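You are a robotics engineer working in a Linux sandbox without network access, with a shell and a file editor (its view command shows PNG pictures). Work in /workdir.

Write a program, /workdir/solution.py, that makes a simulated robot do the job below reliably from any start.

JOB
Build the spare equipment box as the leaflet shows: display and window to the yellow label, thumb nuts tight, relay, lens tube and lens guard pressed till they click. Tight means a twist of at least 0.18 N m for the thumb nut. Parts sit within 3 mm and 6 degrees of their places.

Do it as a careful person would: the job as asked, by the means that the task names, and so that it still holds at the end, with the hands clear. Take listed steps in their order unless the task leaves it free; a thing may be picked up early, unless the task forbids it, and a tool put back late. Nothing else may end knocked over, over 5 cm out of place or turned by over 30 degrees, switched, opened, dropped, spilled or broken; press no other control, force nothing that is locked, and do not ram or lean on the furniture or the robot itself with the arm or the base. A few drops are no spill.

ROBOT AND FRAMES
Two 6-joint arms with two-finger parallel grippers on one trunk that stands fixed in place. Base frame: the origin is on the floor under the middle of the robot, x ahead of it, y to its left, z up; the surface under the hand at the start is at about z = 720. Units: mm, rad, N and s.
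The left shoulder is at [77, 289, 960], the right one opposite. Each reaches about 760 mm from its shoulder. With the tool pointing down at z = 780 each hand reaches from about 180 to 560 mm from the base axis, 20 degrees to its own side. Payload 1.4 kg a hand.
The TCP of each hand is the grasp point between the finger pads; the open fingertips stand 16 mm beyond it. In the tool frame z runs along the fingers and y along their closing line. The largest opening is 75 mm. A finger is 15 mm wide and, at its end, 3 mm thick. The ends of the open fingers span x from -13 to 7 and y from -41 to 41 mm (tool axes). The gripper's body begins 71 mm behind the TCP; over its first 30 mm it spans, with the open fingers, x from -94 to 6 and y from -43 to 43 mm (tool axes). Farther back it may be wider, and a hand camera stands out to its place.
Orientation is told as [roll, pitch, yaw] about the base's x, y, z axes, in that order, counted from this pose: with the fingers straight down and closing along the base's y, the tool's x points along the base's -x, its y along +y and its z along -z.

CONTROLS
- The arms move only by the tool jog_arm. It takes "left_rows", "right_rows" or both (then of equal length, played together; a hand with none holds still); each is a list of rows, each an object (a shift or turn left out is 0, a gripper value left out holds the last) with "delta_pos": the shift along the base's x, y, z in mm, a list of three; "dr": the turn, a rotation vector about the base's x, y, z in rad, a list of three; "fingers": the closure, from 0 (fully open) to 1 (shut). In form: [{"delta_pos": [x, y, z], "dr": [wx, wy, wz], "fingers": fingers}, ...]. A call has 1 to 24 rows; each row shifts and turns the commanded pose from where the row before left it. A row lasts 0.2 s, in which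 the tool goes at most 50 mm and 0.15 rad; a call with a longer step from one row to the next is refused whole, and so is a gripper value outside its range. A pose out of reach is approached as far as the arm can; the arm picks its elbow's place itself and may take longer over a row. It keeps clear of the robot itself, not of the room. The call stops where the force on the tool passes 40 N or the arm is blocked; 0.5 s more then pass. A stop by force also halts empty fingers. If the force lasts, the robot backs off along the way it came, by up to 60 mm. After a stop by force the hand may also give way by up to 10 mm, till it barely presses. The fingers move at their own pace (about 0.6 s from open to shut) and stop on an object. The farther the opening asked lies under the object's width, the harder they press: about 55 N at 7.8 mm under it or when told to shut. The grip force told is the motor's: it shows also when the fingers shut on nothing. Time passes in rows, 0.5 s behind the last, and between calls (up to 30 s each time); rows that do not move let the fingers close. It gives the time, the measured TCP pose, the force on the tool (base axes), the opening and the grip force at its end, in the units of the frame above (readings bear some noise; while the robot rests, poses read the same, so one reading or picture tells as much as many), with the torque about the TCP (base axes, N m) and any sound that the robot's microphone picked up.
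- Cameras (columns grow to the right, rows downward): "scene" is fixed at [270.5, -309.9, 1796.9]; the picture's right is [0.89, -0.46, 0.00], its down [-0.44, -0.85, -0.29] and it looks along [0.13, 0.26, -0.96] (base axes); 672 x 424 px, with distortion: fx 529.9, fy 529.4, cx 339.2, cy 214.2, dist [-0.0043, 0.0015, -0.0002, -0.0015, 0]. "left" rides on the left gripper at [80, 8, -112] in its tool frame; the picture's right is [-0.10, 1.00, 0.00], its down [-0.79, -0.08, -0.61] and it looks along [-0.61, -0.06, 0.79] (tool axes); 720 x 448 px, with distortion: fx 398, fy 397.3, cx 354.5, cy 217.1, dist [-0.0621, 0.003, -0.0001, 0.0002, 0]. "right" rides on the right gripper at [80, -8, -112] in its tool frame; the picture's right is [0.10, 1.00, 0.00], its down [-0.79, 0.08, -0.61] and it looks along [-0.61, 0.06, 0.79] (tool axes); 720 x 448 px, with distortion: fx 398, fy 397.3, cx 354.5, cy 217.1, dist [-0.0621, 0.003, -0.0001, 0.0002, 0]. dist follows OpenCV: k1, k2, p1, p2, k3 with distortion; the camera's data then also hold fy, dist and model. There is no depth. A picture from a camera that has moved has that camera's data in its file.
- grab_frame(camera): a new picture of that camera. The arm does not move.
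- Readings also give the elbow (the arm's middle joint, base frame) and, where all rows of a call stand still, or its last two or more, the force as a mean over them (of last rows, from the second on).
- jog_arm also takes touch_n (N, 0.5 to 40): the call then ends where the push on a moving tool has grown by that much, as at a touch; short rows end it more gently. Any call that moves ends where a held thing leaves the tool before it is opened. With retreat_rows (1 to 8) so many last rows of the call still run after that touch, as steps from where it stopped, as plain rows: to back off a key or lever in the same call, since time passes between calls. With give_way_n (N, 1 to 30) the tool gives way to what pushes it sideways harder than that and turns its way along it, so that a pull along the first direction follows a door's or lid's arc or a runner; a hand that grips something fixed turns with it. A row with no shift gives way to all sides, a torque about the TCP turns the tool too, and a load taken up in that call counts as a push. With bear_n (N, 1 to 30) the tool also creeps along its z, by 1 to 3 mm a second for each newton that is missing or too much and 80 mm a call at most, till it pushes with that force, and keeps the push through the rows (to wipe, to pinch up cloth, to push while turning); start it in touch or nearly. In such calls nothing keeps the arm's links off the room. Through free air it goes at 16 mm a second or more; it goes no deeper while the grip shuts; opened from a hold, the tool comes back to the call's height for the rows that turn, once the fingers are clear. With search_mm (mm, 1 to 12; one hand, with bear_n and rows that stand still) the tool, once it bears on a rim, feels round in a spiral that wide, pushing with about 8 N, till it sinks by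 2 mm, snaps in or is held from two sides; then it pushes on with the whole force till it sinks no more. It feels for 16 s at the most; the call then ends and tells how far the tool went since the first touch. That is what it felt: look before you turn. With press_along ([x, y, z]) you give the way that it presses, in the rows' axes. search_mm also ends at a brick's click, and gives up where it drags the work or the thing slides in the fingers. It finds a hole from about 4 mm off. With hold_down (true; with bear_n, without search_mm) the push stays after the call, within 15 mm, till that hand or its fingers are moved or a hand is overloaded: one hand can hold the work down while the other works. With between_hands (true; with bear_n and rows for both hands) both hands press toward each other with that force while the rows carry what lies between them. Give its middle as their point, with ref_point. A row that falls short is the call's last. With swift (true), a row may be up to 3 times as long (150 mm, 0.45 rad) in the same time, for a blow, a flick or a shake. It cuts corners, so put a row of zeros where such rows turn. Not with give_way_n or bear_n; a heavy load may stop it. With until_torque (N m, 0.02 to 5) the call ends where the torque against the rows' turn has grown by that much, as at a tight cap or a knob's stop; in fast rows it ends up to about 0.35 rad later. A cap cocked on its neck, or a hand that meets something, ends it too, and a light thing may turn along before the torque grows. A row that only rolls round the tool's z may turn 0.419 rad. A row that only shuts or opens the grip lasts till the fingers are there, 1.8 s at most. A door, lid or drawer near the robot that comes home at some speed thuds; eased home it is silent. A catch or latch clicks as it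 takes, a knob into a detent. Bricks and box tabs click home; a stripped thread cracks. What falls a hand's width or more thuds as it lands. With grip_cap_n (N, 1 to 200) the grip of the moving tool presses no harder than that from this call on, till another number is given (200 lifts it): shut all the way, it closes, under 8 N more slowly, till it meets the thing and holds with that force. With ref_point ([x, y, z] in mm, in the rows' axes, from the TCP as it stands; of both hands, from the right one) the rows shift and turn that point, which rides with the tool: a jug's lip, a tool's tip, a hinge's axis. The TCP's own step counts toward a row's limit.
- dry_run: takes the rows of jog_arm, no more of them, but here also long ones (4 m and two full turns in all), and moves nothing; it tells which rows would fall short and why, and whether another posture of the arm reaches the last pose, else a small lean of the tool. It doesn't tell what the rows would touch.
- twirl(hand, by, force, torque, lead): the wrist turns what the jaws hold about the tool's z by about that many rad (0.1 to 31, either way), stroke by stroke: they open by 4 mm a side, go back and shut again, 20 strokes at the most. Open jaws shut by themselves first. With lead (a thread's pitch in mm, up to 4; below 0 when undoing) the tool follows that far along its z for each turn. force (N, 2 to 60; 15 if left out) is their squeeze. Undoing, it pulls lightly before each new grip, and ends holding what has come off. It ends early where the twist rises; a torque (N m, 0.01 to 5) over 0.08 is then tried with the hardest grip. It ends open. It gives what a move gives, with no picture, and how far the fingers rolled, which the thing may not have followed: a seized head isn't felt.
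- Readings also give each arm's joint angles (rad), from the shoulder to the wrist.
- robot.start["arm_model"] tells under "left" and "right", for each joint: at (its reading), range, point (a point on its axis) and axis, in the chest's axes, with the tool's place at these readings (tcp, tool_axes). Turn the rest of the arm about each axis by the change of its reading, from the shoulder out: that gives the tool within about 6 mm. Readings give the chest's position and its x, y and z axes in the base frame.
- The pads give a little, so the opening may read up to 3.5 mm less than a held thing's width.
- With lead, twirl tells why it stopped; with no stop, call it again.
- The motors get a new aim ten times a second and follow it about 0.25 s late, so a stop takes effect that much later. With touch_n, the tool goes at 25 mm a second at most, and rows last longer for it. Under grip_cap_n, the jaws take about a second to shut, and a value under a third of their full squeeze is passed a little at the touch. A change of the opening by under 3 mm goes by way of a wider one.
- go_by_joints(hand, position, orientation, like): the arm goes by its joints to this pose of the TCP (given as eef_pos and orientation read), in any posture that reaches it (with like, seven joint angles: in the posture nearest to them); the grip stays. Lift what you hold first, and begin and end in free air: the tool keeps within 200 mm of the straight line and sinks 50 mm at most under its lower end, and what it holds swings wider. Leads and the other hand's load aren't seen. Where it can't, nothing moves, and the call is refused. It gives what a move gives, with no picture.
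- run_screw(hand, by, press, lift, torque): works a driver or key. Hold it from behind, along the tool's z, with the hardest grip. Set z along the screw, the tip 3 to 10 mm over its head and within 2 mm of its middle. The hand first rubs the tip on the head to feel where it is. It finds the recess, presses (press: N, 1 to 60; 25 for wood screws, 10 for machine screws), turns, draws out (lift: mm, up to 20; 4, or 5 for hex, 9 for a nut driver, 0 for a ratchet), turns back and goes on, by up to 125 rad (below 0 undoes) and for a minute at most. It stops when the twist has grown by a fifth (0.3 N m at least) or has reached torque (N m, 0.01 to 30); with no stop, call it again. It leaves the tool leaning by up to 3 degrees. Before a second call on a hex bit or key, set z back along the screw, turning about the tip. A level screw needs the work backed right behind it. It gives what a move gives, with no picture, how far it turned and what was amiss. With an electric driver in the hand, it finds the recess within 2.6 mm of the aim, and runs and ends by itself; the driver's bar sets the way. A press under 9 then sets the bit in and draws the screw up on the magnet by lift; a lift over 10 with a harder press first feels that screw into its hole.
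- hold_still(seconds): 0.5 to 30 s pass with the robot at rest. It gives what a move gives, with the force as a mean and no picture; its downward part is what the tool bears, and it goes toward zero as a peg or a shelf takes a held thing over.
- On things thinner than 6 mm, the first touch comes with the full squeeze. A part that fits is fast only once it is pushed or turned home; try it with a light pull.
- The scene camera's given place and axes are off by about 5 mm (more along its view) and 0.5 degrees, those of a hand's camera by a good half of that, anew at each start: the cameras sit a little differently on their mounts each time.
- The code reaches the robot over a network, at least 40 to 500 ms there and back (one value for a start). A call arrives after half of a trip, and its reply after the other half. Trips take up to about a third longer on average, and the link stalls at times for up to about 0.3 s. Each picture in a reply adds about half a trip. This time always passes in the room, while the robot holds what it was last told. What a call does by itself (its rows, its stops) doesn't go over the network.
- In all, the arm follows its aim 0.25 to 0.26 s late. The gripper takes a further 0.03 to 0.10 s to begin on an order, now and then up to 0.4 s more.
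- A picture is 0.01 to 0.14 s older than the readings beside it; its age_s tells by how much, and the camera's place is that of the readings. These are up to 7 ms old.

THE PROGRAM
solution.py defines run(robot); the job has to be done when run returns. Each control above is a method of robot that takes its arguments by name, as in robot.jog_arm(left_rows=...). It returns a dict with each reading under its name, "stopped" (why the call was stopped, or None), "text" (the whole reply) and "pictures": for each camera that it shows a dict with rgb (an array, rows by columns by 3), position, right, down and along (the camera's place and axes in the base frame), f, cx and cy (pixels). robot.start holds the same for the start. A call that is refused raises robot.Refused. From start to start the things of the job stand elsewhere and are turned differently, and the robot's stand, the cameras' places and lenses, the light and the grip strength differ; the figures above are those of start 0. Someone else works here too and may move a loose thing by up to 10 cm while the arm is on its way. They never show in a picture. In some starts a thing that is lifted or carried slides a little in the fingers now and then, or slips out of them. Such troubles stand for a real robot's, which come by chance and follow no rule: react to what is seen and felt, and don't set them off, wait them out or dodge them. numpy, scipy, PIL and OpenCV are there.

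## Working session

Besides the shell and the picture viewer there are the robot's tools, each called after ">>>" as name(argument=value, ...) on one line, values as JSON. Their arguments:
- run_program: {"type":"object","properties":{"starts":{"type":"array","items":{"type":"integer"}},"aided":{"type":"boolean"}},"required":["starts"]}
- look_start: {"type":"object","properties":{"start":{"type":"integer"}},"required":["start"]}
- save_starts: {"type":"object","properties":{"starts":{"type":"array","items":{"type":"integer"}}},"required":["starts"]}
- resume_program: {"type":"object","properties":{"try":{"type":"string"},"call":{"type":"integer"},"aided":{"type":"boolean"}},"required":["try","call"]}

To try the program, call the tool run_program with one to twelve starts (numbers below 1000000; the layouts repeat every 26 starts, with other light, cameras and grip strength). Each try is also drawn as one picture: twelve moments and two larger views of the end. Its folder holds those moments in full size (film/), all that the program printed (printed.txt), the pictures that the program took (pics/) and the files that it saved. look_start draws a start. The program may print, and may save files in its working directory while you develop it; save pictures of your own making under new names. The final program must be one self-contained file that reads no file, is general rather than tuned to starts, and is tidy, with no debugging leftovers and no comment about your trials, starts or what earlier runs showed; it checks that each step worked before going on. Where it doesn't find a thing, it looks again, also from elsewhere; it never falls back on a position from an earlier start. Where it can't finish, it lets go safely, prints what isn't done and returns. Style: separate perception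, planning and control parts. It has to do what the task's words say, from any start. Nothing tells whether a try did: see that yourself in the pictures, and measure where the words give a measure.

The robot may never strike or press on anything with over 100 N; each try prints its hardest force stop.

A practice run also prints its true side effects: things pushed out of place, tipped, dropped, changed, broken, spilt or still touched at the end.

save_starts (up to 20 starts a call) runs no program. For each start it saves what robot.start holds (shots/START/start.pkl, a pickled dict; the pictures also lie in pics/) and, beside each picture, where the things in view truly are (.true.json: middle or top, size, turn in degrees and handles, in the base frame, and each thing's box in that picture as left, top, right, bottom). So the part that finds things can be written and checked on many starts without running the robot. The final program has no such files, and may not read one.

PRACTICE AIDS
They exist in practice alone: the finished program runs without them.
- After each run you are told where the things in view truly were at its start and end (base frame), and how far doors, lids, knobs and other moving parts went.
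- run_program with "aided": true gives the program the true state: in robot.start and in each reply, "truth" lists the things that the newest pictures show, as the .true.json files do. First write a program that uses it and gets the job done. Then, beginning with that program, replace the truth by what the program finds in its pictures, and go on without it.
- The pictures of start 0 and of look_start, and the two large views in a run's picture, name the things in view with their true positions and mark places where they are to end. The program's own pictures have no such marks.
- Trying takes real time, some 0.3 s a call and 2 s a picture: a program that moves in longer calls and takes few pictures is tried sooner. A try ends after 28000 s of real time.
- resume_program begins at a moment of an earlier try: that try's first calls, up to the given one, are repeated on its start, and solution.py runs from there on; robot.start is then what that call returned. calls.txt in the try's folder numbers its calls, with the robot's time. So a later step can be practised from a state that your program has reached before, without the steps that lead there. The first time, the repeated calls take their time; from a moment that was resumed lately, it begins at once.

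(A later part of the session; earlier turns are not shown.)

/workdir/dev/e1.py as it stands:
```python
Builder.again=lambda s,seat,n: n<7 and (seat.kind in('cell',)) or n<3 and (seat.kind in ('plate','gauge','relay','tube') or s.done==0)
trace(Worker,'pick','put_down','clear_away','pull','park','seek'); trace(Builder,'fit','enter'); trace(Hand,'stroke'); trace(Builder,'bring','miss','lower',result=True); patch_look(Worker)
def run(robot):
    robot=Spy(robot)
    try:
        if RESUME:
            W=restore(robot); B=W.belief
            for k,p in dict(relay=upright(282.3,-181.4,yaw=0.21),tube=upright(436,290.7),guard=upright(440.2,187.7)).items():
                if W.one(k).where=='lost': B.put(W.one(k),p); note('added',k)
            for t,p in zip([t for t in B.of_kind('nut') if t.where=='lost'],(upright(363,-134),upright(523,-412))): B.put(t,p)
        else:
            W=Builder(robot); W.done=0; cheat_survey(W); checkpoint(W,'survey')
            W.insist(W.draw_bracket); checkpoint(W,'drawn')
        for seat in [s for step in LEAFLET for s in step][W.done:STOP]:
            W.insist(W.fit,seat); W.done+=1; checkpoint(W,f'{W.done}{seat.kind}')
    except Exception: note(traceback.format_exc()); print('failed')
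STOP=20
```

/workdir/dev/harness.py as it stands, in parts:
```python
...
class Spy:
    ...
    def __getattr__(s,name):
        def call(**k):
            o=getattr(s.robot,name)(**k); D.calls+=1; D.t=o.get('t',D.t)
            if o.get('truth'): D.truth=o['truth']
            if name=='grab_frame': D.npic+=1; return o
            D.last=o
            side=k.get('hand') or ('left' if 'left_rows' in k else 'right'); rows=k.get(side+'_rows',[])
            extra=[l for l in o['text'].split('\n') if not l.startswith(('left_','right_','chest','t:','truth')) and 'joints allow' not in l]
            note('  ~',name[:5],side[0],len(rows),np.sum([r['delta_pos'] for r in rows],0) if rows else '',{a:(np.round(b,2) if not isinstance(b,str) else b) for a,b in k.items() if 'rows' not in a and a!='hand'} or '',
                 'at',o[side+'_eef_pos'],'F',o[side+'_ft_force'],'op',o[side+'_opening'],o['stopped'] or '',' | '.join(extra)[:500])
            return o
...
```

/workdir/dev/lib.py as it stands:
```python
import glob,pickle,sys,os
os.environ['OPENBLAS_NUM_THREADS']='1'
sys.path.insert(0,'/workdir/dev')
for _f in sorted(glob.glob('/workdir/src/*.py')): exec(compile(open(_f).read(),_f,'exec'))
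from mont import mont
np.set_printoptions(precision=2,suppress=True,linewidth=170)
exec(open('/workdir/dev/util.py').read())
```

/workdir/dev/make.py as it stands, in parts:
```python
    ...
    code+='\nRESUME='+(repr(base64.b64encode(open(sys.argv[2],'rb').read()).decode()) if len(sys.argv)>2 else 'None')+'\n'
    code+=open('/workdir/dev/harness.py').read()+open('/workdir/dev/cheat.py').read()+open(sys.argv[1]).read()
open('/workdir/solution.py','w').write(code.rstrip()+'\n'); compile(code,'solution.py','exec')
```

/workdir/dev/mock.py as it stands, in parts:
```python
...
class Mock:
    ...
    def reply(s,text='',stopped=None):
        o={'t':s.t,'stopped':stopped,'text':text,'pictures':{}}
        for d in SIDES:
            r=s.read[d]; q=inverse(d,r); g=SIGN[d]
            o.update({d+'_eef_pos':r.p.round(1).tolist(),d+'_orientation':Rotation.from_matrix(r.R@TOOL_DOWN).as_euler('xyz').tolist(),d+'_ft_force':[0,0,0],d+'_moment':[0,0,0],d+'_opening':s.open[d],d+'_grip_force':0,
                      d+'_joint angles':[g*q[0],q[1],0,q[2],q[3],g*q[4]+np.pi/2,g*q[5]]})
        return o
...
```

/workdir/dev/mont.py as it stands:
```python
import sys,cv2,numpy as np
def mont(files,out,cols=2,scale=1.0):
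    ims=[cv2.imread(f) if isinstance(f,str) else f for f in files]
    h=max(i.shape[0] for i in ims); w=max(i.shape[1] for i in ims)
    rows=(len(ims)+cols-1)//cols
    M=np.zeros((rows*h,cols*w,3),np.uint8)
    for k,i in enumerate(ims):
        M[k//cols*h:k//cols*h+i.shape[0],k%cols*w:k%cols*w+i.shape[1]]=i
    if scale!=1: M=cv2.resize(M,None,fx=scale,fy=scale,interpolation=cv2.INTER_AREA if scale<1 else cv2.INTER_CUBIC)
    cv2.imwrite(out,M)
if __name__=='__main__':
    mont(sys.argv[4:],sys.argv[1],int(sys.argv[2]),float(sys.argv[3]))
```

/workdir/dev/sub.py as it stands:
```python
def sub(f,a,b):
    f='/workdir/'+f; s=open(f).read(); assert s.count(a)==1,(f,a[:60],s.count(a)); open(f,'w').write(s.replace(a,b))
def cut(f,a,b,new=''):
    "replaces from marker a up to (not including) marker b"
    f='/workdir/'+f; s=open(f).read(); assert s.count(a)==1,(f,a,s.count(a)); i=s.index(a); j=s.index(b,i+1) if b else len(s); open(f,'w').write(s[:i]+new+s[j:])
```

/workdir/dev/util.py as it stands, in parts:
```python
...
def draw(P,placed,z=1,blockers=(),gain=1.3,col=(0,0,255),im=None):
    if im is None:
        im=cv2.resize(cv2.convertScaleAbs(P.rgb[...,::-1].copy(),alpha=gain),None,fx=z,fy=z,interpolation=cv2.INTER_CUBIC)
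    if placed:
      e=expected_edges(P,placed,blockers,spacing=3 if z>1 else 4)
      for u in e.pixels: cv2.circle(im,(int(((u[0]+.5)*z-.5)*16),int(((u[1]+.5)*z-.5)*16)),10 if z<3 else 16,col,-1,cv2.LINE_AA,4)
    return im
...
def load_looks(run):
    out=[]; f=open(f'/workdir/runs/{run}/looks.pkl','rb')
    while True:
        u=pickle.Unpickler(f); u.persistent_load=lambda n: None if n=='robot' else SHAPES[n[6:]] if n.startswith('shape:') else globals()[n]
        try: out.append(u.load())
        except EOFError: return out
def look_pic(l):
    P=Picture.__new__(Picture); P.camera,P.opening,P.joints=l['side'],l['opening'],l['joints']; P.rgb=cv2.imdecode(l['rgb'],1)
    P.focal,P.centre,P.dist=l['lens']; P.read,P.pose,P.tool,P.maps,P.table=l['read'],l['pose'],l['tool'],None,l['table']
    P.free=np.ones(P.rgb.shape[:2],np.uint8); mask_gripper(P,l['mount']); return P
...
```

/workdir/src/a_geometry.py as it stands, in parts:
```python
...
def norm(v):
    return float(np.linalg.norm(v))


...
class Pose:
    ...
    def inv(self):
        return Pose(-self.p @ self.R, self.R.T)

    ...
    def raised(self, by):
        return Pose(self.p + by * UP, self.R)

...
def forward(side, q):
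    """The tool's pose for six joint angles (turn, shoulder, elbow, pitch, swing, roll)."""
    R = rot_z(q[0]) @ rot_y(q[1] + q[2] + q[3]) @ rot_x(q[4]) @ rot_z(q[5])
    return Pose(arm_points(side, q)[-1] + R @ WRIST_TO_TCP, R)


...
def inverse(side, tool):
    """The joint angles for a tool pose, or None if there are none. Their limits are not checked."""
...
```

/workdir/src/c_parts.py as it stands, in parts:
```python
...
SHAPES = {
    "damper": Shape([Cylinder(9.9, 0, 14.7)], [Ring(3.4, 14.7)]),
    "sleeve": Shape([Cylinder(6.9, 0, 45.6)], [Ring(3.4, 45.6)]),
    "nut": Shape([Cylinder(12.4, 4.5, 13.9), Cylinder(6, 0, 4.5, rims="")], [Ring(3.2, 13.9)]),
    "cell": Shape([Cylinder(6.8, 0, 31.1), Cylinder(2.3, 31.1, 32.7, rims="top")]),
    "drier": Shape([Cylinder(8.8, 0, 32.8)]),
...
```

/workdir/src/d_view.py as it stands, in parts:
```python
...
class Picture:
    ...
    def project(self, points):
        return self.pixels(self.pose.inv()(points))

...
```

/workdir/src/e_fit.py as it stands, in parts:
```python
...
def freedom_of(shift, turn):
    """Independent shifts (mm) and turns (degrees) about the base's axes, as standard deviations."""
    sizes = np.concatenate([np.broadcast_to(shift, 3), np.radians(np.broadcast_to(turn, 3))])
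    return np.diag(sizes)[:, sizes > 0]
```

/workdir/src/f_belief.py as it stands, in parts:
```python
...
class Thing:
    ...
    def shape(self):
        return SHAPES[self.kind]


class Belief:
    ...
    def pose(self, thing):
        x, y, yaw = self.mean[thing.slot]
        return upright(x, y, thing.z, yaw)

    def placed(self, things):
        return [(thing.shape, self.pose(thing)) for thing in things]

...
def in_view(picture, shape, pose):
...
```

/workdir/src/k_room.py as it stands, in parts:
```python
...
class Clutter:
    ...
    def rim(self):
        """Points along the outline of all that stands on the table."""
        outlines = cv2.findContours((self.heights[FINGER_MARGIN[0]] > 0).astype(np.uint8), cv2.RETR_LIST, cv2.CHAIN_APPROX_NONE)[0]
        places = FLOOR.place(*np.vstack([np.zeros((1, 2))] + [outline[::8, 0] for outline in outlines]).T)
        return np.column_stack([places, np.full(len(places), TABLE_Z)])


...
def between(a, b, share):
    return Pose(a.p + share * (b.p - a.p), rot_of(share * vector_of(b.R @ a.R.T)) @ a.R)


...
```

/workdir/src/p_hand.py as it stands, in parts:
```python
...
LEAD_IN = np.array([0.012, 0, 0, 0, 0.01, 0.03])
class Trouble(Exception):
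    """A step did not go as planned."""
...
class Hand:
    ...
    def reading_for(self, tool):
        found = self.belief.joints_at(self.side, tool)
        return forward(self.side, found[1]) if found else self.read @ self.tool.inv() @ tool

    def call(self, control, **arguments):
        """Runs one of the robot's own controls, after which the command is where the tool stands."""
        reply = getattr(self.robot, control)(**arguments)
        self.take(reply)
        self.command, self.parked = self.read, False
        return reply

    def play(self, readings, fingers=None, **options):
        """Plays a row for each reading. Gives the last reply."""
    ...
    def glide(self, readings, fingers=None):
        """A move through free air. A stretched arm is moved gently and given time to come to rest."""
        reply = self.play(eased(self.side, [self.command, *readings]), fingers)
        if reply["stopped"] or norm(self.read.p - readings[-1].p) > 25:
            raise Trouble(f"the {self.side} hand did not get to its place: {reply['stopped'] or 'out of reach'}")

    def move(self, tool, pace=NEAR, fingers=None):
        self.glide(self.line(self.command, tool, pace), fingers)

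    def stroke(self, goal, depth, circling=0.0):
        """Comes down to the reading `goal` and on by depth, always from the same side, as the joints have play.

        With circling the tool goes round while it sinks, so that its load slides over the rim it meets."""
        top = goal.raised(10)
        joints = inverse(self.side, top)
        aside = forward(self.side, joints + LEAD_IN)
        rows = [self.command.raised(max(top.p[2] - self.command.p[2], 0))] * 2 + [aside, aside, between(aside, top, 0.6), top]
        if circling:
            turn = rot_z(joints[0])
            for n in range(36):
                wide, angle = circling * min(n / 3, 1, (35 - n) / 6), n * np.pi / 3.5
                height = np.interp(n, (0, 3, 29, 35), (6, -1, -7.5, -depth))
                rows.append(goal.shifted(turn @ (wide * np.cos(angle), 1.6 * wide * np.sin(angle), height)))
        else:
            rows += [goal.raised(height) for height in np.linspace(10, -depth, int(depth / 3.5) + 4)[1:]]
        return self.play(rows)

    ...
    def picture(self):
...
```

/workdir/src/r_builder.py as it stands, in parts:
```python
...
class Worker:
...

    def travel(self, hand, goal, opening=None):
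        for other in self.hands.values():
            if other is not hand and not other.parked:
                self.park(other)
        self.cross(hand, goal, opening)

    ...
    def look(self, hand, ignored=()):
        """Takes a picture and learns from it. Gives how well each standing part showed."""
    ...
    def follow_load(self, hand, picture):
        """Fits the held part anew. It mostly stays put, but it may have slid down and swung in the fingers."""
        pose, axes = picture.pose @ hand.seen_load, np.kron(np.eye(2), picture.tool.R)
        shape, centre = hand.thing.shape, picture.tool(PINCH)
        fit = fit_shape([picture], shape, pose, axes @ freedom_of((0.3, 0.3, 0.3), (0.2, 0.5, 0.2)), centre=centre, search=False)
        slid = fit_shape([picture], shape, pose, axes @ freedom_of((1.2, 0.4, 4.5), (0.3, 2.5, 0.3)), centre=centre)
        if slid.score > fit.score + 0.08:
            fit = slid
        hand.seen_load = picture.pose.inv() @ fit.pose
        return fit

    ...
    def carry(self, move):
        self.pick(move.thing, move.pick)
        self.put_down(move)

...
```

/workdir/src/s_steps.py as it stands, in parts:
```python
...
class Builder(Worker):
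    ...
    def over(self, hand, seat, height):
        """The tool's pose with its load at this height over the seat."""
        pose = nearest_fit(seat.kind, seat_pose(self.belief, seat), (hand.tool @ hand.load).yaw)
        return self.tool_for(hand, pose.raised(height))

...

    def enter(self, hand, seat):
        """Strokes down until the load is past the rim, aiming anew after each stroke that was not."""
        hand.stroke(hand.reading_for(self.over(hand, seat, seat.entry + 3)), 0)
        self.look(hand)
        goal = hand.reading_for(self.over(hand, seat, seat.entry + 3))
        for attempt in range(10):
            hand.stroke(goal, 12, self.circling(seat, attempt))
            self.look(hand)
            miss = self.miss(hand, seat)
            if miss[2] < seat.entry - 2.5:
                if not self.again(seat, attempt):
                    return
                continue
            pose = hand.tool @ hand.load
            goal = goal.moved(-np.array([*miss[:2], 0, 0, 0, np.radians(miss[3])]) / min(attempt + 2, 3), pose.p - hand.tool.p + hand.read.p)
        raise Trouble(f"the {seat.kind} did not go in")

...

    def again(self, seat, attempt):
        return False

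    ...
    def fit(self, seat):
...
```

```bash
cd /workdir
cat > /tmp/ed.py <<'E'
exec(open('/workdir/dev/sub.py').read())
sub('src/r_builder.py','''freedom_of((1.2, 0.4, 4.5), (0.3, 2.5, 0.3)), centre=centre)
        if slid.score > fit.score + 0.08:''','''freedom_of((0.5, 0.3, 4.5), (0.3, 2, 0.3)), centre=centre)
        if slid.score > fit.score + 0.05 and norm(picture.project(slid.pose(shape.middle)) - picture.project(pose(shape.middle))) > 1.5:''')
sub('src/p_hand.py','''{reply['stopped'] or 'out of reach'}")
''','''{reply['stopped'] or 'out of reach'}")
        self.command = between(self.command, self.read, 0.6)
''')
cut('src/p_hand.py','    def stroke(self','    def travel(','''    def stroke(self, goal, depth=0.0):
        """Comes down to the reading `goal` and on by depth, always from the same side, as the joints have play."""
        top = goal.raised(10)
        aside = forward(self.side, inverse(self.side, top) + LEAD_IN)
        rows = [self.command.raised(max(top.p[2] - self.command.p[2], 0))] * 2 + [aside, aside, between(aside, top, 0.6), top]
        rows += [goal.raised(height) for height in np.linspace(10, -depth, int(depth / 3.5) + 4)[1:]]
        return self.play(rows) if depth else self.glide(rows)

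''')
cut('src/s_steps.py','    def enter(self','    def again(','''    def enter(self, hand, seat):
        """Strokes down until the load is past the rim. Each stroke is rehearsed in the air first."""
        for attempt in range(10):
            hand.stroke(hand.reading_for(self.over(hand, seat, seat.entry + 3)))
            self.look(hand)
            self.miss(hand, seat)
            hand.stroke(hand.reading_for(self.over(hand, seat, seat.entry + 3)), 11)
            self.look(hand)
            miss = self.miss(hand, seat)
            if miss[2] < seat.entry - 2.5:
                if not self.again(seat, attempt):
                    return
        raise Trouble(f"the {seat.kind} did not go in")

''')
sub('dev/e1.py',"n<7 and (seat.kind in('cell',)) or n<3 and (seat.kind in ('plate','gauge','relay','tube') or s.done==0)","n<5 and (seat.kind in('cell',)) or n<2 and seat.kind=='drier'")
sub('dev/harness.py',"'at',o[side+'_eef_pos'],'F',o[side+'_ft_force'],","'at',o[side+'_eef_pos'],'F',o[side+'_ft_force'],'M',o[side+'_moment'],")
E
python /tmp/ed.py; python dev/make.py dev/e1.py runs/021_start28/ck/0333_6gauge.z; cat dev/m.py
```

```text
# m.py experiment start... : runs the experiment on the mock; logs in /tmp/mock/N
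exec(open('/workdir/dev/lib.py').read()); RESUME=None
for f in ('harness','cheat','mock'): exec(compile(open(f'/workdir/dev/{f}.py').read(),f,'exec'))
exec(compile(open(sys.argv[1]).read(),sys.argv[1],'exec')); STOP=99
import shutil
for n in map(int,sys.argv[2:]):
    shutil.rmtree(f'/tmp/mock/{n}',ignore_errors=True); os.makedirs(f'/tmp/mock/{n}'); os.chdir(f'/tmp/mock/{n}'); D.out=None; D.calls=D.npic=D.depth=0; t0=time.process_time()
    M=mock_for(n); run(M)
    print(n,'built',sum(bool(t[2]) for t in M.things),'t',round(M.t),'calls',D.calls,'pics',D.npic,'cpu',round(time.process_time()-t0),M.events[:8],flush=True)
```

>>> resume_program(try="021_start28", call=333, aided=true)

```text
start 28: the program ran to its end; ended at 838 s after 76 calls; force stops 0; side effects: eb cell is still touched; picture: runs/023_start28/film.png
truly, at the start (base frame, mm): stud bracket middle [597.0, -18.0, 771.0], turned -145.0 degrees; damper middle [323.0, 281.0, 727.0], turned 72.0 degrees; spacer sleeve middle [446.0, 238.0, 743.0], turned -166.0 degrees; damper middle [332.0, 14.0, 727.0], turned 136.0 degrees; spacer sleeve middle [483.0, 117.0, 743.0], turned -41.0 degrees; damper middle [372.0, 285.0, 727.0], turned 72.0 degrees; spacer sleeve middle [452.0, 4.0, 743.0], turned -157.0 degrees; damper middle [326.0, -100.0, 727.0], turned 75.0 degrees; spacer sleeve middle [646.0, 136.0, 743.0], turned 175.0 degrees; carrier plate middle [596.0, 250.0, 727.0], turned -94.0 degrees; spare gauge middle [596.0, -362.0, 741.0], turned -98.0 degrees; backup cell middle [537.0, 113.0, 737.0], turned 34.0 degrees; drier cartridge middle [404.0, 46.0, 737.0], turned 73.0 degrees; hood middle [572.0, -215.0, 755.0], turned -174.0 degrees; thumb nut middle [410.0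, -9.0, 727.0], turned 175.0 degrees; thumb nut middle [435.0, -159.0, 727.0], turned -21.0 degrees
truly, at the end (base frame, mm): stud bracket middle [310.0, 2.0, 771.0], turned 131.0 degrees; spacer sleeve middle [446.0, 238.0, 743.0], turned -166.0 degrees; damper middle [242.0, 19.0, 747.0], turned 161.0 degrees; spacer sleeve middle [483.0, 117.0, 743.0], turned -41.0 degrees; damper middle [378.0, -16.0, 747.0], turned -2.0 degrees; spacer sleeve middle [445.0, -274.0, 743.0], turned 118.0 degrees; damper middle [303.0, 72.0, 747.0], turned 123.0 degrees; spacer sleeve middle [646.0, 136.0, 743.0], turned 175.0 degrees; carrier plate middle [309.0, 2.0, 762.0], turned 131.0 degrees; spare gauge middle [329.0, 19.0, 781.0], turned 131.0 degrees; backup cell middle [283.0, -16.0, 787.0], turned 32.0 degrees; drier cartridge middle [398.0, 150.0, 737.0], turned 85.0 degrees; hood middle [572.0, -215.0, 755.0], turned -174.0 degrees; thumb nut middle [397.0, -223.0, 727.0], turned 172.0 degrees; thumb nut middle [435.0, -159.0, 727.0], turned -21.0 degrees; thumb nut middle [363.0, -134.0, 727.0], turned 87.0 degrees
failed
```

```bash
cd /workdir && cat > dev/lg.sh <<'E'
#!/bin/bash
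# lg.sh run : compact log
grep -v " look \|miss right\|miss left\| stroke \|^  \|lower " runs/$1/log.txt | sed 's/jog_a //; s/  */ /g; s/np.int64//g; s/np.float64//g' | cut -c1-${2:-190}
E
chmod +x dev/lg.sh; dev/lg.sh 023_start28 | head -120
```

```text
[333 0s] added relay
[333 0s] added tube
[333 0s] added guard
[333 0s] fit Seat(relay (-31.0, 29.3, 4.4))
[333 0s] bring Seat(relay (-31.0, 29.3, 4.4))
[333 0s] -> M(relay#7 G(right w18 t0 h12 o38 c0.0 at[ 283. -181. 750.] ) -> P([308.5 -39.6 759.4] y131) h131)
[333 0s] pick relay#7 G(right w18 t0 h12 o38 c0.0 at[ 283. -181. 750.] )
[334 687s] ~ r 24 [ -39.2 -210. -36.5] at [283.4, -169.4, 806.3] F [-0.6, 0.3, 2.1] M [-0.02, 0.03, 0.04] op 38.3 
[336 689s] ~ r 3 [ -1.8 -1. -31.3] at [278.5, -170.7, 775.3] F [0.4, 0.2, 2.1] M [0.01, 0.01, 0.02] op 38.3 
[338 692s] ~ r 2 [ 0.5 0.8 -20.8] at [280.7, -169.8, 756.0] F [0.7, 0.4, 2.0] M [0.04, 0.01, 0.0] op 38.3 
[340 694s] ~ r 2 [0. 0. 0.] at [280.6, -170.0, 756.1] F [0.2, -0.4, 0.8] M [-0.01, -0.04, -0.01] op 17.0 
[342 696s] ~ r 2 [ 0.1 -0.3 20.8] at [281.0, -170.2, 775.8] F [-1.5, -1.9, -0.9] M [0.03, -0.05, -0.01] op 17.0 
[343 702s] ~ r 24 [ 20.1 89.3 113.1] at [299.5, -81.1, 887.7] F [-0.2, 0.4, 0.4] M [0.06, 0.08, -0.05] op 17.0 
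[344 706s] ~ r 13 [ -4.9 60.5 -59.6] at [296.0, -21.5, 829.6] F [-0.2, -0.9, 2.2] M [-0.02, -0.01, 0.01] op 17.0 
[345 706s] held P([308. -41.9 790.4] y131) true [307.0, -43.0] [790.0, 822.0] yaw -49.0 tilt 1 [([310.0, 2.0], 131.0)]
[345 706s] enter right Seat(relay (-31.0, 29.3, 4.4))
[346 709s] ~ r 9 [ -0.1 2. -18.7] at [295.3, -19.5, 811.9] F [-0.3, 0.6, 1.9] M [-0.06, 0.05, -0.07] op 17.0 
[347 709s] held P([306.5 -38.9 772.7] y131) true [305.0, -40.0] [772.0, 803.0] yaw -49.0 tilt 0 [([310.0, 2.0], 131.0)]
[347 709s] -> [-1.6 0.7 13.3 0.3]
[348 714s] ~ r 12 [ 1.5 -0.9 -11.9] at [297.4, -19.7, 799.6] F [-1.4, 0.5, 7.6] M [-0.09, 0.1, 0.02] op 17.0 heard: snap
[349 714s] held P([309.3 -38.5 761.2] y131) true [307.0, -40.0] [761.0, 792.0] yaw -49.0 tilt 1 [([310.0, 2.0], 131.0)]
[349 714s] -> [ 1.3 1.1 1.8 -0. ]
[350 716s] ~ r 3 [ 0. 0.1 -5.7] at [297.0, -19.8, 797.7] F [-2.5, 0.1, 14.6] M [-0.06, 0.26, -0.01] op 17.0 
[350 716s] -> -0.18
[350 716s] -> [ 1.2 0.9 -0.2 -0. ]
[351 719s] ~ r 10 [0. 0. 0.] {'bear_n': (25)} at [296.9, -20.5, 796.2] F [-3.2, 1.2, 25.6] M [-0.2, 0.44, -0.03] op 17.0 
[352 719s] held P([309.4 -37.8 759.5] y131) true [308.0, -40.0] [759.0, 791.0] yaw -49.0 tilt 1 [([310.0, 2.0], 131.0)]
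[352 719s] -> [1.1 1.7 0.1 0. ]
[353 722s] ~ r 2 [0. 0. 0.] at [297.6, -20.8, 788.5] F [-0.4, -0.8, 1.6] M [-0.03, -0.03, 0.0] op 28.0 
[354 723s] ~ r 2 [ 0.7 -0.5 20.2] at [298.3, -20.9, 807.4] F [1.2, 2.7, -2.3] M [0.0, -0.06, 0.01] op 28.0 
[355 723s] CHECKPOINT 7relay real 80s cpu 6s pics 9
[355 723s] fit Seat(cell (3.0, 29.3, 4.4))
[355 723s] bring Seat(cell (3.0, 29.3, 4.4))
[355 723s] -> M(cell#8 G(left w14 t0 h-126 o34 c1.4 at[537. 113. 750.] ) -> P([285.9 -14. 759.4] y131) h-129)
[355 723s] pick cell#8 G(left w14 t0 h-126 o34 c1.4 at[537. 113. 750.] )
[355 723s] park right
[356 730s] ~ r 24 [ 29.7 -389.1 154.4] at [327.1, -410.1, 961.6] F [-0.4, 0.4, -1.0] M [0.01, -0.04, 0.03] op 28.0 
[357 734s] ~ r 13 [-120.4 -103.4 16.7] at [207.1, -513.7, 978.5] F [1.0, -2.5, 0.7] M [-0.03, 0.01, 0.04] op 28.0 
[358 739s] ~ l 24 [ 224.4 -209.7 -44. ] at [451.3, 272.1, 944.7] F [2.3, -0.2, 0.7] M [0.02, 0.01, -0.02] op 34.3 
[359 743s] ~ l 14 [ 81.5 -149.4 -141.7] at [531.6, 123.3, 805.6] F [-1.1, -0.8, 2.3] M [0.0, 0.06, 0.0] op 34.3 
[361 746s] ~ l 4 [ 2.9 -0.9 -34.7] at [536.7, 123.0, 769.3] F [0.1, -0.1, 1.8] M [0.05, 0.03, 0.03] op 34.3 
[363 748s] ~ l 3 [ -1. -1.2 -23.7] at [536.0, 122.2, 747.4] F [-6.2, 2.0, 1.4] M [0.03, 0.03, 0.04] op 34.3 
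[365 751s] ~ l 2 [0. 0. 0.] at [535.4, 121.2, 745.5] F [4.6, -0.7, 0.6] M [-0.06, 0.02, -0.04] op 12.6 
[367 753s] ~ l 2 [-0.4 -0.6 19. ] at [534.2, 120.8, 762.3] F [-1.8, 1.8, -1.6] M [0.03, -0.05, 0.0] op 12.6 
[368 758s] ~ l 20 [-250.4 -119.8 54.8] at [284.9, 2.7, 819.9] F [-0.1, 0.4, 1.9] M [0.05, -0.01, 0.0] op 12.6 
[369 758s] held P([287.1 -12.1 792.2] y31) true [284.0, -14.0] [792.0, 826.0] yaw 31.0 tilt 0 [([310.0, 2.0], 131.0)]
[369 758s] enter left Seat(cell (3.0, 29.3, 4.4))
[370 761s] ~ l 9 [ -1. -1.6 -19. ] at [284.5, -0.6, 800.8] F [-0.3, 0.5, 0.0] M [0.02, 0.0, 0.01] op 12.6 
[371 761s] held P([286.1 -15.2 772.6] y31) true [283.0, -17.0] [773.0, 807.0] yaw 31.0 tilt 0 [([310.0, 2.0], 131.0)]
[371 761s] -> [ 0.3 -1.1 13.2 0. ]
[372 766s] ~ l 12 [ -0. 0.7 -11. ] at [284.0, 1.7, 796.5] F [-1.9, -0.4, 13.2] M [-0.16, -0.03, 0.01] op 12.6 
[373 766s] held P([285.6 -13.6 769.5] y31) true [283.0, -16.0] [770.0, 804.0] yaw 31.0 tilt 1 [([310.0, 2.0], 131.0)]
[373 766s] -> [-0.1 0.6 10.1 0. ]
[374 769s] ~ l 9 [ 0.2 0.8 10. ] at [284.4, 1.1, 799.9] F [-1.4, 1.8, 1.4] M [0.0, 0.03, 0.02] op 12.6 
[375 769s] held P([286.6 -12.9 771.6] y31) true [284.0, -15.0] [772.0, 806.0] yaw 31.0 tilt 1 [([310.0, 2.0], 131.0)]
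[375 769s] -> [ 0.9 1.2 12.2 0. ]
[376 774s] ~ l 12 [ -0.9 -1.1 -10.2] at [283.8, 0.3, 796.5] F [0.1, -2.8, 13.7] M [-0.14, -0.05, -0.03] op 12.6 
[377 774s] held P([284.9 -15.2 769. ] y31) true [283.0, -17.0] [770.0, 803.0] yaw 31.0 tilt 0 [([310.0, 2.0], 131.0)]
[377 774s] -> [-0.8 -1.1 9.6 0. ]
[378 777s] ~ l 9 [ 1.2 1.3 10.4] at [285.2, 1.2, 800.4] F [0.9, -0.2, 1.3] M [0.03, 0.0, 0.02] op 12.6 
[379 777s] held P([287.2 -13. 772. ] y31) true [285.0, -15.0] [772.0, 806.0] yaw 31.0 tilt 0 [([310.0, 2.0], 131.0)]
[379 777s] -> [ 1.4 1.1 12.6 0. ]
[380 781s] ~ l 12 [ -1.2 -1. -10.4] at [283.5, 1.2, 796.2] F [-1.9, 2.2, 14.0] M [-0.17, -0.06, -0.05] op 12.6 
[381 781s] held P([285.1 -14. 768.8] y31) true [283.0, -16.0] [770.0, 803.0] yaw 31.0 tilt 0 [([310.0, 2.0], 131.0)]
[381 781s] -> [-0.6 0.1 9.4 0. ]
[382 785s] ~ l 9 [ 0.5 0.9 10.1] at [283.2, 1.4, 799.8] F [1.1, 0.8, 0.7] M [0.0, 0.03, 0.03] op 12.6 
[383 785s] held P([285.3 -12.8 771.3] y31) true [283.0, -15.0] [772.0, 805.0] yaw 31.0 tilt 1 [([310.0, 2.0], 131.0)]
[383 785s] -> [-0.4 1.4 11.9 0. ]
[384 789s] ~ l 12 [ 0. -1.3 -9.9] at [284.7, 1.2, 796.2] F [-2.2, 0.2, 14.0] M [-0.13, -0.1, -0.04] op 12.6 
[385 789s] held P([286.4 -14.5 768.8] y31) true [284.0, -16.0] [770.0, 804.0] yaw 31.0 tilt 1 [([310.0, 2.0], 131.0)]
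[385 789s] -> [ 0.6 -0.3 9.4 0. ]
[386 793s] ~ l 9 [ 0.8 1.6 10.1] at [284.1, 2.4, 800.6] F [-0.5, -1.1, -0.1] M [0.02, 0.02, 0.01] op 12.6 
[387 793s] held P([285.9 -12.1 772. ] y31) true [283.0, -14.0] [772.0, 806.0] yaw 31.0 tilt 1 [([310.0, 2.0], 131.0)]
[387 793s] -> [ 0.2 2.1 12.6 0. ]
[388 797s] ~ l 12 [ -0.2 -1.7 -10.4] at [284.7, 0.9, 796.5] F [-0.7, -1.0, 13.6] M [-0.13, 0.02, 0.04] op 12.6 
[389 797s] held P([285.9 -14.8 769. ] y31) true [284.0, -17.0] [770.0, 803.0] yaw 31.0 tilt 0 [([310.0, 2.0], 131.0)]
[389 797s] -> [ 0.1 -0.6 9.6 0. ]
[390 801s] ~ l 9 [0.7 1.3 9.9] at [284.7, 1.2, 800.5] F [0.3, -0.5, 0.6] M [0.02, 0.02, -0.01] op 12.6 
[391 801s] held P([286.9 -13. 771.9] y32) true [285.0, -15.0] [772.0, 806.0] yaw 31.0 tilt 1 [([310.0, 2.0], 131.0)]
[391 801s] -> [ 1.2 1.2 12.5 0. ]
[392 805s] ~ l 12 [ -1.1 -1.1 -10.3] at [283.5, 1.0, 796.3] F [0.1, -1.1, 14.6] M [-0.12, -0.03, -0.02] op 12.6 
[393 805s] held P([284.8 -14.9 768.8] y32) true [282.0, -17.0] [770.0, 803.0] yaw 31.0 tilt 0 [([310.0, 2.0], 131.0)]
[393 805s] -> [-0.9 -0.7 9.4 0. ]
[394 809s] ~ l 9 [ 1.1 1.5 10.1] at [283.7, 0.8, 799.5] F [-0.8, 0.1, 1.0] M [0.01, -0.04, -0.02] op 12.6 
[395 809s] held P([285.9 -13.5 770.8] y32) true [284.0, -15.0] [771.0, 805.0] yaw 31.0 tilt 1 [([310.0, 2.0], 131.0)]
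[395 809s] -> [ 0.2 0.7 11.4 0. ]
[396 813s] ~ l 12 [-0.6 -0.9 -9.6] at [284.1, 1.1, 796.2] F [0.1, -1.2, 14.5] M [-0.1, -0.03, -0.02] op 12.6 
[397 813s] held P([285.4 -14.7 768.4] y32) true [283.0, -17.0] [770.0, 803.0] yaw 31.0 tilt 0 [([310.0, 2.0], 131.0)]
[397 813s] -> [-0.3 -0.5 9. 0. ]
[398 817s] ~ l 9 [ 1.1 1.5 10.1] at [285.2, 0.9, 800.0] F [0.1, -0.2, 1.2] M [0.02, 0.02, 0.0] op 12.6 
[399 817s] held P([287. -13.4 771.3] y32) true [285.0, -16.0] [772.0, 805.0] yaw 31.0 tilt 1 [([310.0, 2.0], 131.0)]
[399 817s] -> [ 1.3 0.8 11.9 0. ]
[400 821s] ~ l 12 [ -1.2 -0.9 -10. ] at [284.7, 1.4, 796.5] F [-0.1, -1.8, 13.4] M [-0.12, -0.01, -0.08] op 12.6 
[401 821s] held P([285.9 -14.1 768.7] y32) true [284.0, -16.0] [770.0, 803.0] yaw 31.0 tilt 0 [([310.0, 2.0], 131.0)]
[401 821s] -> [0.1 0.1 9.3 0. ]
[402 825s] ~ l 9 [ 1. 1.2 10.2] at [285.0, 1.3, 801.5] F [0.0, 0.9, 0.7] M [0.01, 0.04, 0.0] op 12.6 
[403 825s] held P([286.5 -13.2 772.7] y33) true [285.0, -15.0] [773.0, 807.0] yaw 32.0 tilt 1 [([310.0, 2.0], 131.0)]
[403 825s] -> [ 0.8 1. 13.3 0. ]
[404 829s] ~ l 12 [ -0.7 -1. -10.8] at [284.1, 3.0, 796.3] F [-0.2, -4.1, 15.5] M [-0.11, -0.02, -0.06] op 12.6 
[405 829s] held P([285.2 -13. 768.7] y32) true [283.0, -15.0] [770.0, 803.0] yaw 32.0 tilt 0 [([310.0, 2.0], 131.0)]
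[405 829s] -> [-0.6 1.2 9.3 0. ]
[406 833s] ~ l 9 [0.7 1.4 9.9] at [285.2, 2.5, 800.6] F [0.4, -0.3, 1.0] M [0.04, 0.02, 0.02] op 12.6 
[407 833s] held P([287.2 -12. 771.5] y33) true [285.0, -14.0] [772.0, 806.0] yaw 32.0 tilt 1 [([310.0, 2.0], 131.0)]
[407 833s] -> [ 1.5 2.1 12.1 0. ]
[408 837s] ~ l 12 [ -1.3 -1.7 -10. ] at [284.5, 1.6, 796.8] F [0.2, -2.3, 11.4] M [-0.09, 0.0, -0.02] op 12.6 
[409 837s] held P([285.4 -14.4 768.6] y33) true [283.0, -16.0] [770.0, 803.0] yaw 32.0 tilt 1 [([310.0, 2.0], 131.0)]
[409 837s] -> [-0.3 -0.2 9.2 0. ]
[409 837s] TROUBLE the cell did not go in
[409 837s] TROUBLE the cell did not go in
[409 837s] Traceback (most recent call last):
<run_path>.Trouble: the cell did not go in
```

```bash
cd /workdir && grep " look " runs/023_start28/log.txt | sed -n 10,18p | cut -c1-200; cat > dev/z.py <<'E'
# z.py run x0 y0 w h zoom call...
exec(open('/workdir/dev/lib.py').read())
run=sys.argv[1]; x0,y0,w,h,z=map(int,sys.argv[2:7]); calls=list(map(int,sys.argv[7:])); ims=[]
for l in load_looks(run):
    if l['call'] in calls:
        P=look_pic(l); placed=[(SHAPES[k],p) for k,wh,p in l['things'] if wh in('table','built') and in_view(P,SHAPES[k],p)]
        if l['held']: placed.append((SHAPES[l['held'][0]],P.pose@l['held'][1]))
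        im=draw(P,placed,z)[y0*z:(y0+h)*z,x0*z:(x0+w)*z].copy(); cv2.putText(im,str(l['call']),(4,16),0,0.6,(255,0,255),2); ims.append(im)
mont(ims,'/tmp/a.png',max(1,min(len(ims),1500//(w*z))))
E
python dev/z.py 023_start28 300 60 150 190 3 362 364 366 369 373 401
```

```text
[360 743s]     look cell#8:0.75/76[0.4 0.3] sleeve#12:0.56/60[0.6 0.2] guard#20:0.90/72[ 0.4 -0.1] drier#9:0.78/56[0.1 0.1] | low:  tool [533.4 114.1 810. ]
[362 746s]     look cell#8:0.67/87[0.4 0.3] sleeve#12:0.49/37[0.6 0.2] guard#20:0.89/77[ 0.4 -0.1] drier#9:0.76/60[0.1 0.1] | low:  tool [538.6 114.5 774.1]
[364 748s]     look cell#8:0.63/96[0.4 0.3] sleeve#12:0.56/21[0.6 0.2] guard#20:0.90/79[ 0.4 -0.1] drier#9:0.76/64[0.1 0. ] | low:  tool [538.6 114.8 751.9]
[366 751s]     look cell#8:0.76/40[0.1 0.5] sleeve#12:0.50/59[0.7 0.2] guard#20:0.91/79[ 0.4 -0.1] drier#9:0.71/65[0.1 0. ] | low:  tool [538.1 114.6 750. ]
[369 758s]    look relay#7:0.80/78[0.7 0.1] plate#5:0.76/322[0.8 0.9] gauge#6:0.87/74[-0.1  0.6] bracket#0:0.49/143[0.3 0.1] | low:  tool [286.5 -12.9 822.2]
[371 761s]     look relay#7:0.71/87[0.7 0. ] plate#5:0.74/327[0.8 0.8] gauge#6:0.83/82[-0.1  0.5] bracket#0:0.42/144[0.3 0.1] | low:  tool [285.8 -16.  802.7]
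[373 766s]     look relay#7:0.73/87[ 0.8 -0. ] plate#5:0.73/320[0.8 0.8] gauge#6:0.78/91[-0.1  0.5] bracket#0:0.40/147[0.3 0.1] | low:  tool [285.  -14.5 799.5]
[375 769s]     look relay#7:0.73/87[ 0.7 -0. ] plate#5:0.74/323[0.8 0.8] gauge#6:0.85/94[-0.1  0.4] bracket#0:0.47/151[0.3 0.1] | low:  tool [286.4 -13.8 801.7]
[377 774s]     look relay#7:0.74/87[-0.2 -0. ] plate#5:0.74/325[0.8 0.8] gauge#6:0.84/81[-0.1  0.4] bracket#0:0.40/143[0.3 0.1] | low:  tool [284.6 -16.  799.1]
```

View /tmp/a.png

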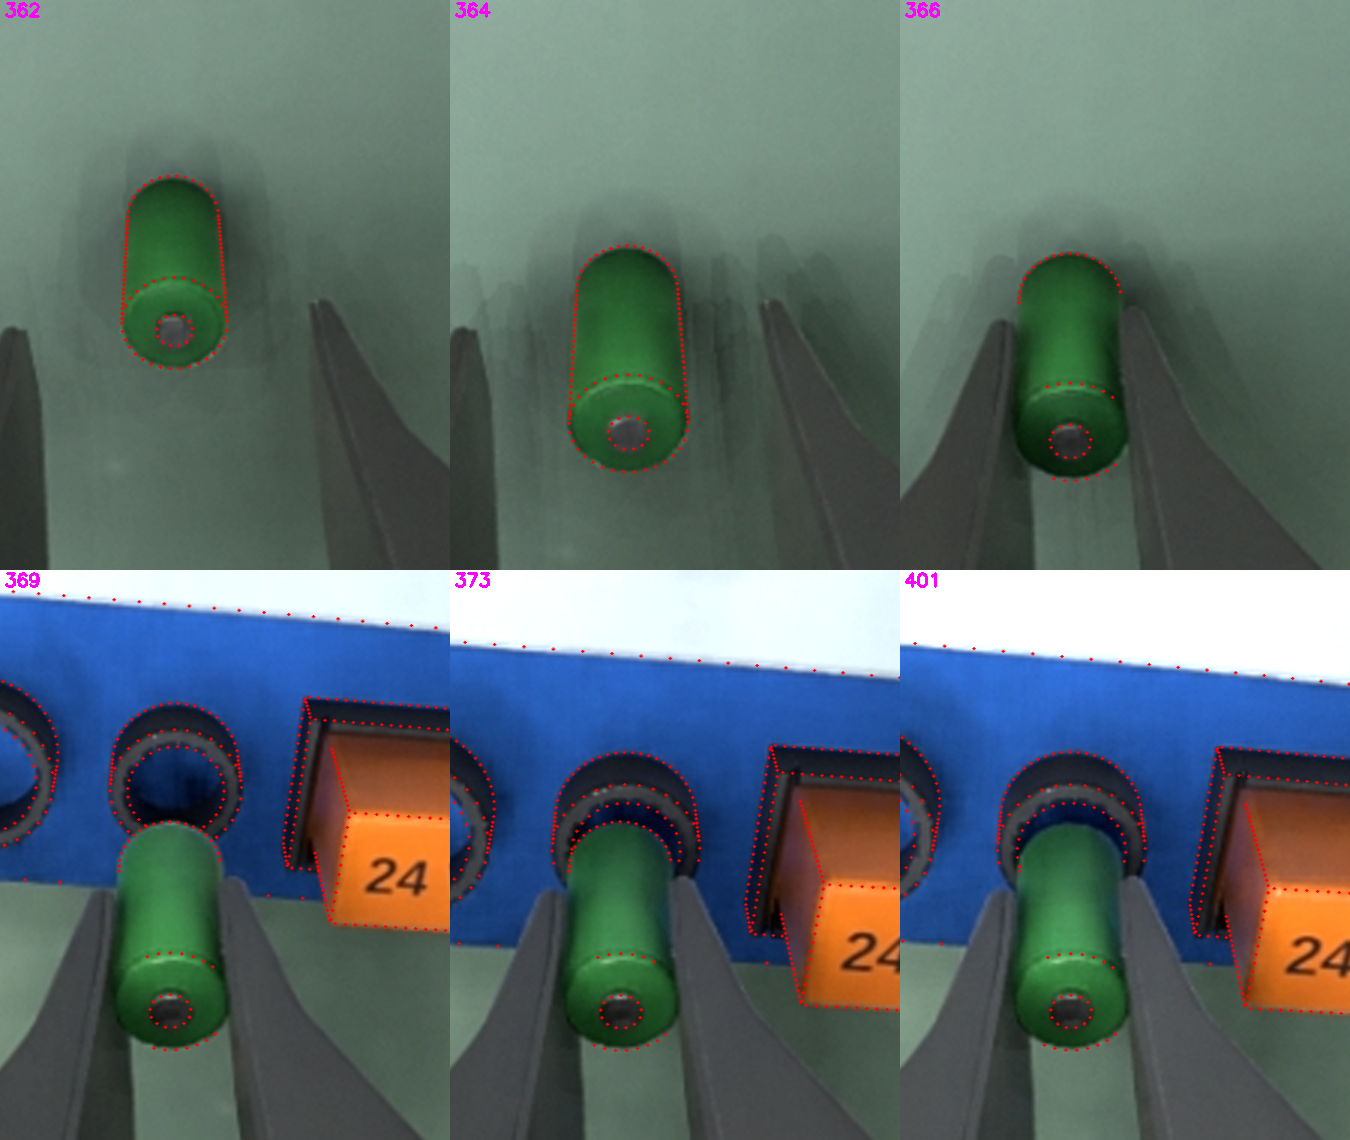

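```bash
cd /workdir && cat > dev/t18.py <<'E'
exec(open('/workdir/dev/lib.py').read())
for l in load_looks('023_start28'):
    if l['held'] and l['call'] in (345,349,369,373,401):
        hp=l['pose']@l['held'][1]; plate=[p for k,w,p in l['things'] if k=='plate'][0]
        print(l['call'],hp.p,np.degrees(hp.R[:2,2]),'tool',l['tool'].p,(l['tool']@l['mount']@l['held'][1]).p,'seat',plate(np.array([3,29.3,4.4])),np.degrees(plate.yaw), 'local',plate.inv()(hp.p))
        P=look_pic(l); d=plate.inv()(P.pose.p); print('  eye',d)
E
python dev/t18.py; cat src/b_shapes.py | sed -n 1,120p
```

```text
345 [307.45 -43.16 790.66] [0.42 0.35] tool [305.73 -42.65 822.56] [307.45 -43.16 790.66] seat [285.83 -13.9  759.4 ] 130.9051842137346 local [-33.27  32.12  35.66]
  eye [-113.21   21.36  176.45]
349 [308.72 -39.74 761.07] [-0.76  0.15] tool [306.19 -39.36 792.69] [308.72 -39.74 761.07] seat [285.78 -13.94 759.4 ] 130.9203807020626 local [-31.52  28.87   6.07]
  eye [-110.18   20.85  147.39]
369 [284.81 -13.59 792.15] [-0.49 -0.1 ] tool [284.21 -14.42 822.2 ] [284.81 -13.59 792.15] seat [285.73 -14.08 759.4 ] 130.96703934646368 local [ 3.98 29.68 37.15]
  eye [ 11.06 -48.38 178.59]
373 [283.57 -15.28 769.37] [-0.66 -0.45] tool [282.94 -16.15 799.41] [283.57 -15.28 769.37] seat [285.73 -14.14 759.4 ] 130.9587244085074 local [ 3.56 31.68 14.37]
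  eye [ 10.24 -45.96 156.08]
401 [283.76 -16.07 768.82] [-0.48 -0.23] tool [283.45 -16.64 799.23] [283.76 -16.07 768.82] seat [285.73 -14.19 759.4 ] 130.9283695703085 local [ 2.88 32.02 13.82]
  eye [ 11.01 -46.52 155.6 ]
# ======================================================================================
# Geometry: shapes and their edges
# ======================================================================================

@dataclass
class Cylinder:
    r: float
    z0: float
    z1: float
    x: float = 0.0
    y: float = 0.0
    rims: str = "top bottom sides"

    def edges(self, eye, step):
        centre = np.array([self.x, self.y, 0.0])
        away = eye[:2] - centre[:2]
        facing = np.arctan2(away[1], away[0])
        half = np.arccos(min(self.r / max(norm(away), 1e-6), 1.0))
        for name, z, seen in (("top", self.z1, eye[2] > self.z1), ("bottom", self.z0, eye[2] < self.z0)):
            if name in self.rims:
                yield arc(centre + z * UP, self.r, facing, np.pi if seen else half, step)
        if "sides" in self.rims:
            for a in (facing - half, facing + half):
                foot = centre + self.r * np.array([np.cos(a), np.sin(a), 0])
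                yield line(foot + self.z0 * UP, foot + self.z1 * UP, step)

    def span(self, start, way):
        """Where the rays start + t * way enter and leave."""
        d = start[:2] - (self.x, self.y)
        a = (way[:, :2] ** 2).sum(1) + 1e-12
        mid = -(way[:, :2] @ d) / a
        square = mid ** 2 - (d @ d - self.r ** 2) / a
        half = np.sqrt(np.maximum(square, 0))
        z = (np.array([self.z0, self.z1]) - start[2]) / (way[:, 2:] + 1e-12)
        return np.maximum(mid - half, z.min(1)), np.minimum(mid + half, z.max(1))

    def distance(self, points):
        out = np.hypot(points[..., 0] - self.x, points[..., 1] - self.y) - self.r
        return signed_length(out, np.maximum(self.z0 - points[..., 2], points[..., 2] - self.z1))

    def corners(self):
        a = np.arange(16) * np.pi / 8
        return np.array([(self.x + self.r * np.cos(b), self.y + self.r * np.sin(b), z) for b in a for z in (self.z0, self.z1)])


@dataclass
class Box:
    low: tuple
    high: tuple
    rims: str = "top bottom sides"

    def edges(self, eye, step):
        ends = np.array([self.low, self.high], float)
        seen = np.array([eye < ends[0], eye > ends[1]])
        for axis, (i, j) in itertools.product(range(3), itertools.product((0, 1), repeat=2)):
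            u, v = [k for k in range(3) if k != axis]
            name = "sides" if axis == 2 else "top" if j else "bottom"
            if name in self.rims and (seen[i, u] or seen[j, v]):
                a, b = ends.copy()
                a[u] = b[u] = ends[i, u]
                a[v] = b[v] = ends[j, v]
                yield line(a, b, step)

    def span(self, start, way):
        t = (np.array([self.low, self.high])[:, None] - start) / (way + 1e-12)
        return t.min(0).max(1), t.max(0).min(1)

    def distance(self, points):
        out = np.maximum(np.array(self.low) - points, points - np.array(self.high))
        return signed_length(out[..., 0], out[..., 1], out[..., 2])

    def corners(self):
        return np.array(list(itertools.product(*zip(self.low, self.high))), float)

    def skin(self, step):
        """Points all over the faces."""
        lines = [np.linspace(a, b, int(np.ceil((b - a) / step)) + 1) for a, b in zip(self.low, self.high)]
        points = np.stack(np.meshgrid(*lines), -1).reshape(-1, 3)
        return points[self.distance(points) > -1e-6]


@dataclass
class Ring:
    """A circle drawn on a level face."""
    r: float
    z: float
    x: float = 0.0
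    y: float = 0.0

    def edges(self, eye, step):
        if eye[2] > self.z:
            yield arc(np.array([self.x, self.y, self.z]), self.r, 0.0, np.pi, step)


@dataclass
class Outline:
    """A chain of straight edges drawn on a face."""
    corners: list

    def edges(self, eye, step):
        for a, b in zip(self.corners, self.corners[1:]):
            yield line(np.array(a, float), np.array(b, float), step)


def signed_length(*outside):
    return np.sqrt(sum(np.maximum(o, 0) ** 2 for o in outside)) + np.minimum(np.maximum.reduce(outside), 0)


def line(a, b, step):
    n = int(np.clip(norm(b - a) / step, 1, 24))
    return a + np.outer((np.arange(n) + 0.5) / n, b - a), np.tile(unit(b - a), (n, 1))


def arc(centre, r, middle, half, step):
    n = int(np.clip(2 * half * r / step, 4 * half, 32) + 1)
    a = middle + half * ((np.arange(n) + 0.5) * 2 / n - 1)
    c, s, o = np.cos(a), np.sin(a), np.zeros(n)
    return centre + r * np.stack([c, s, o], 1), np.stack([-s, c, o], 1)
```

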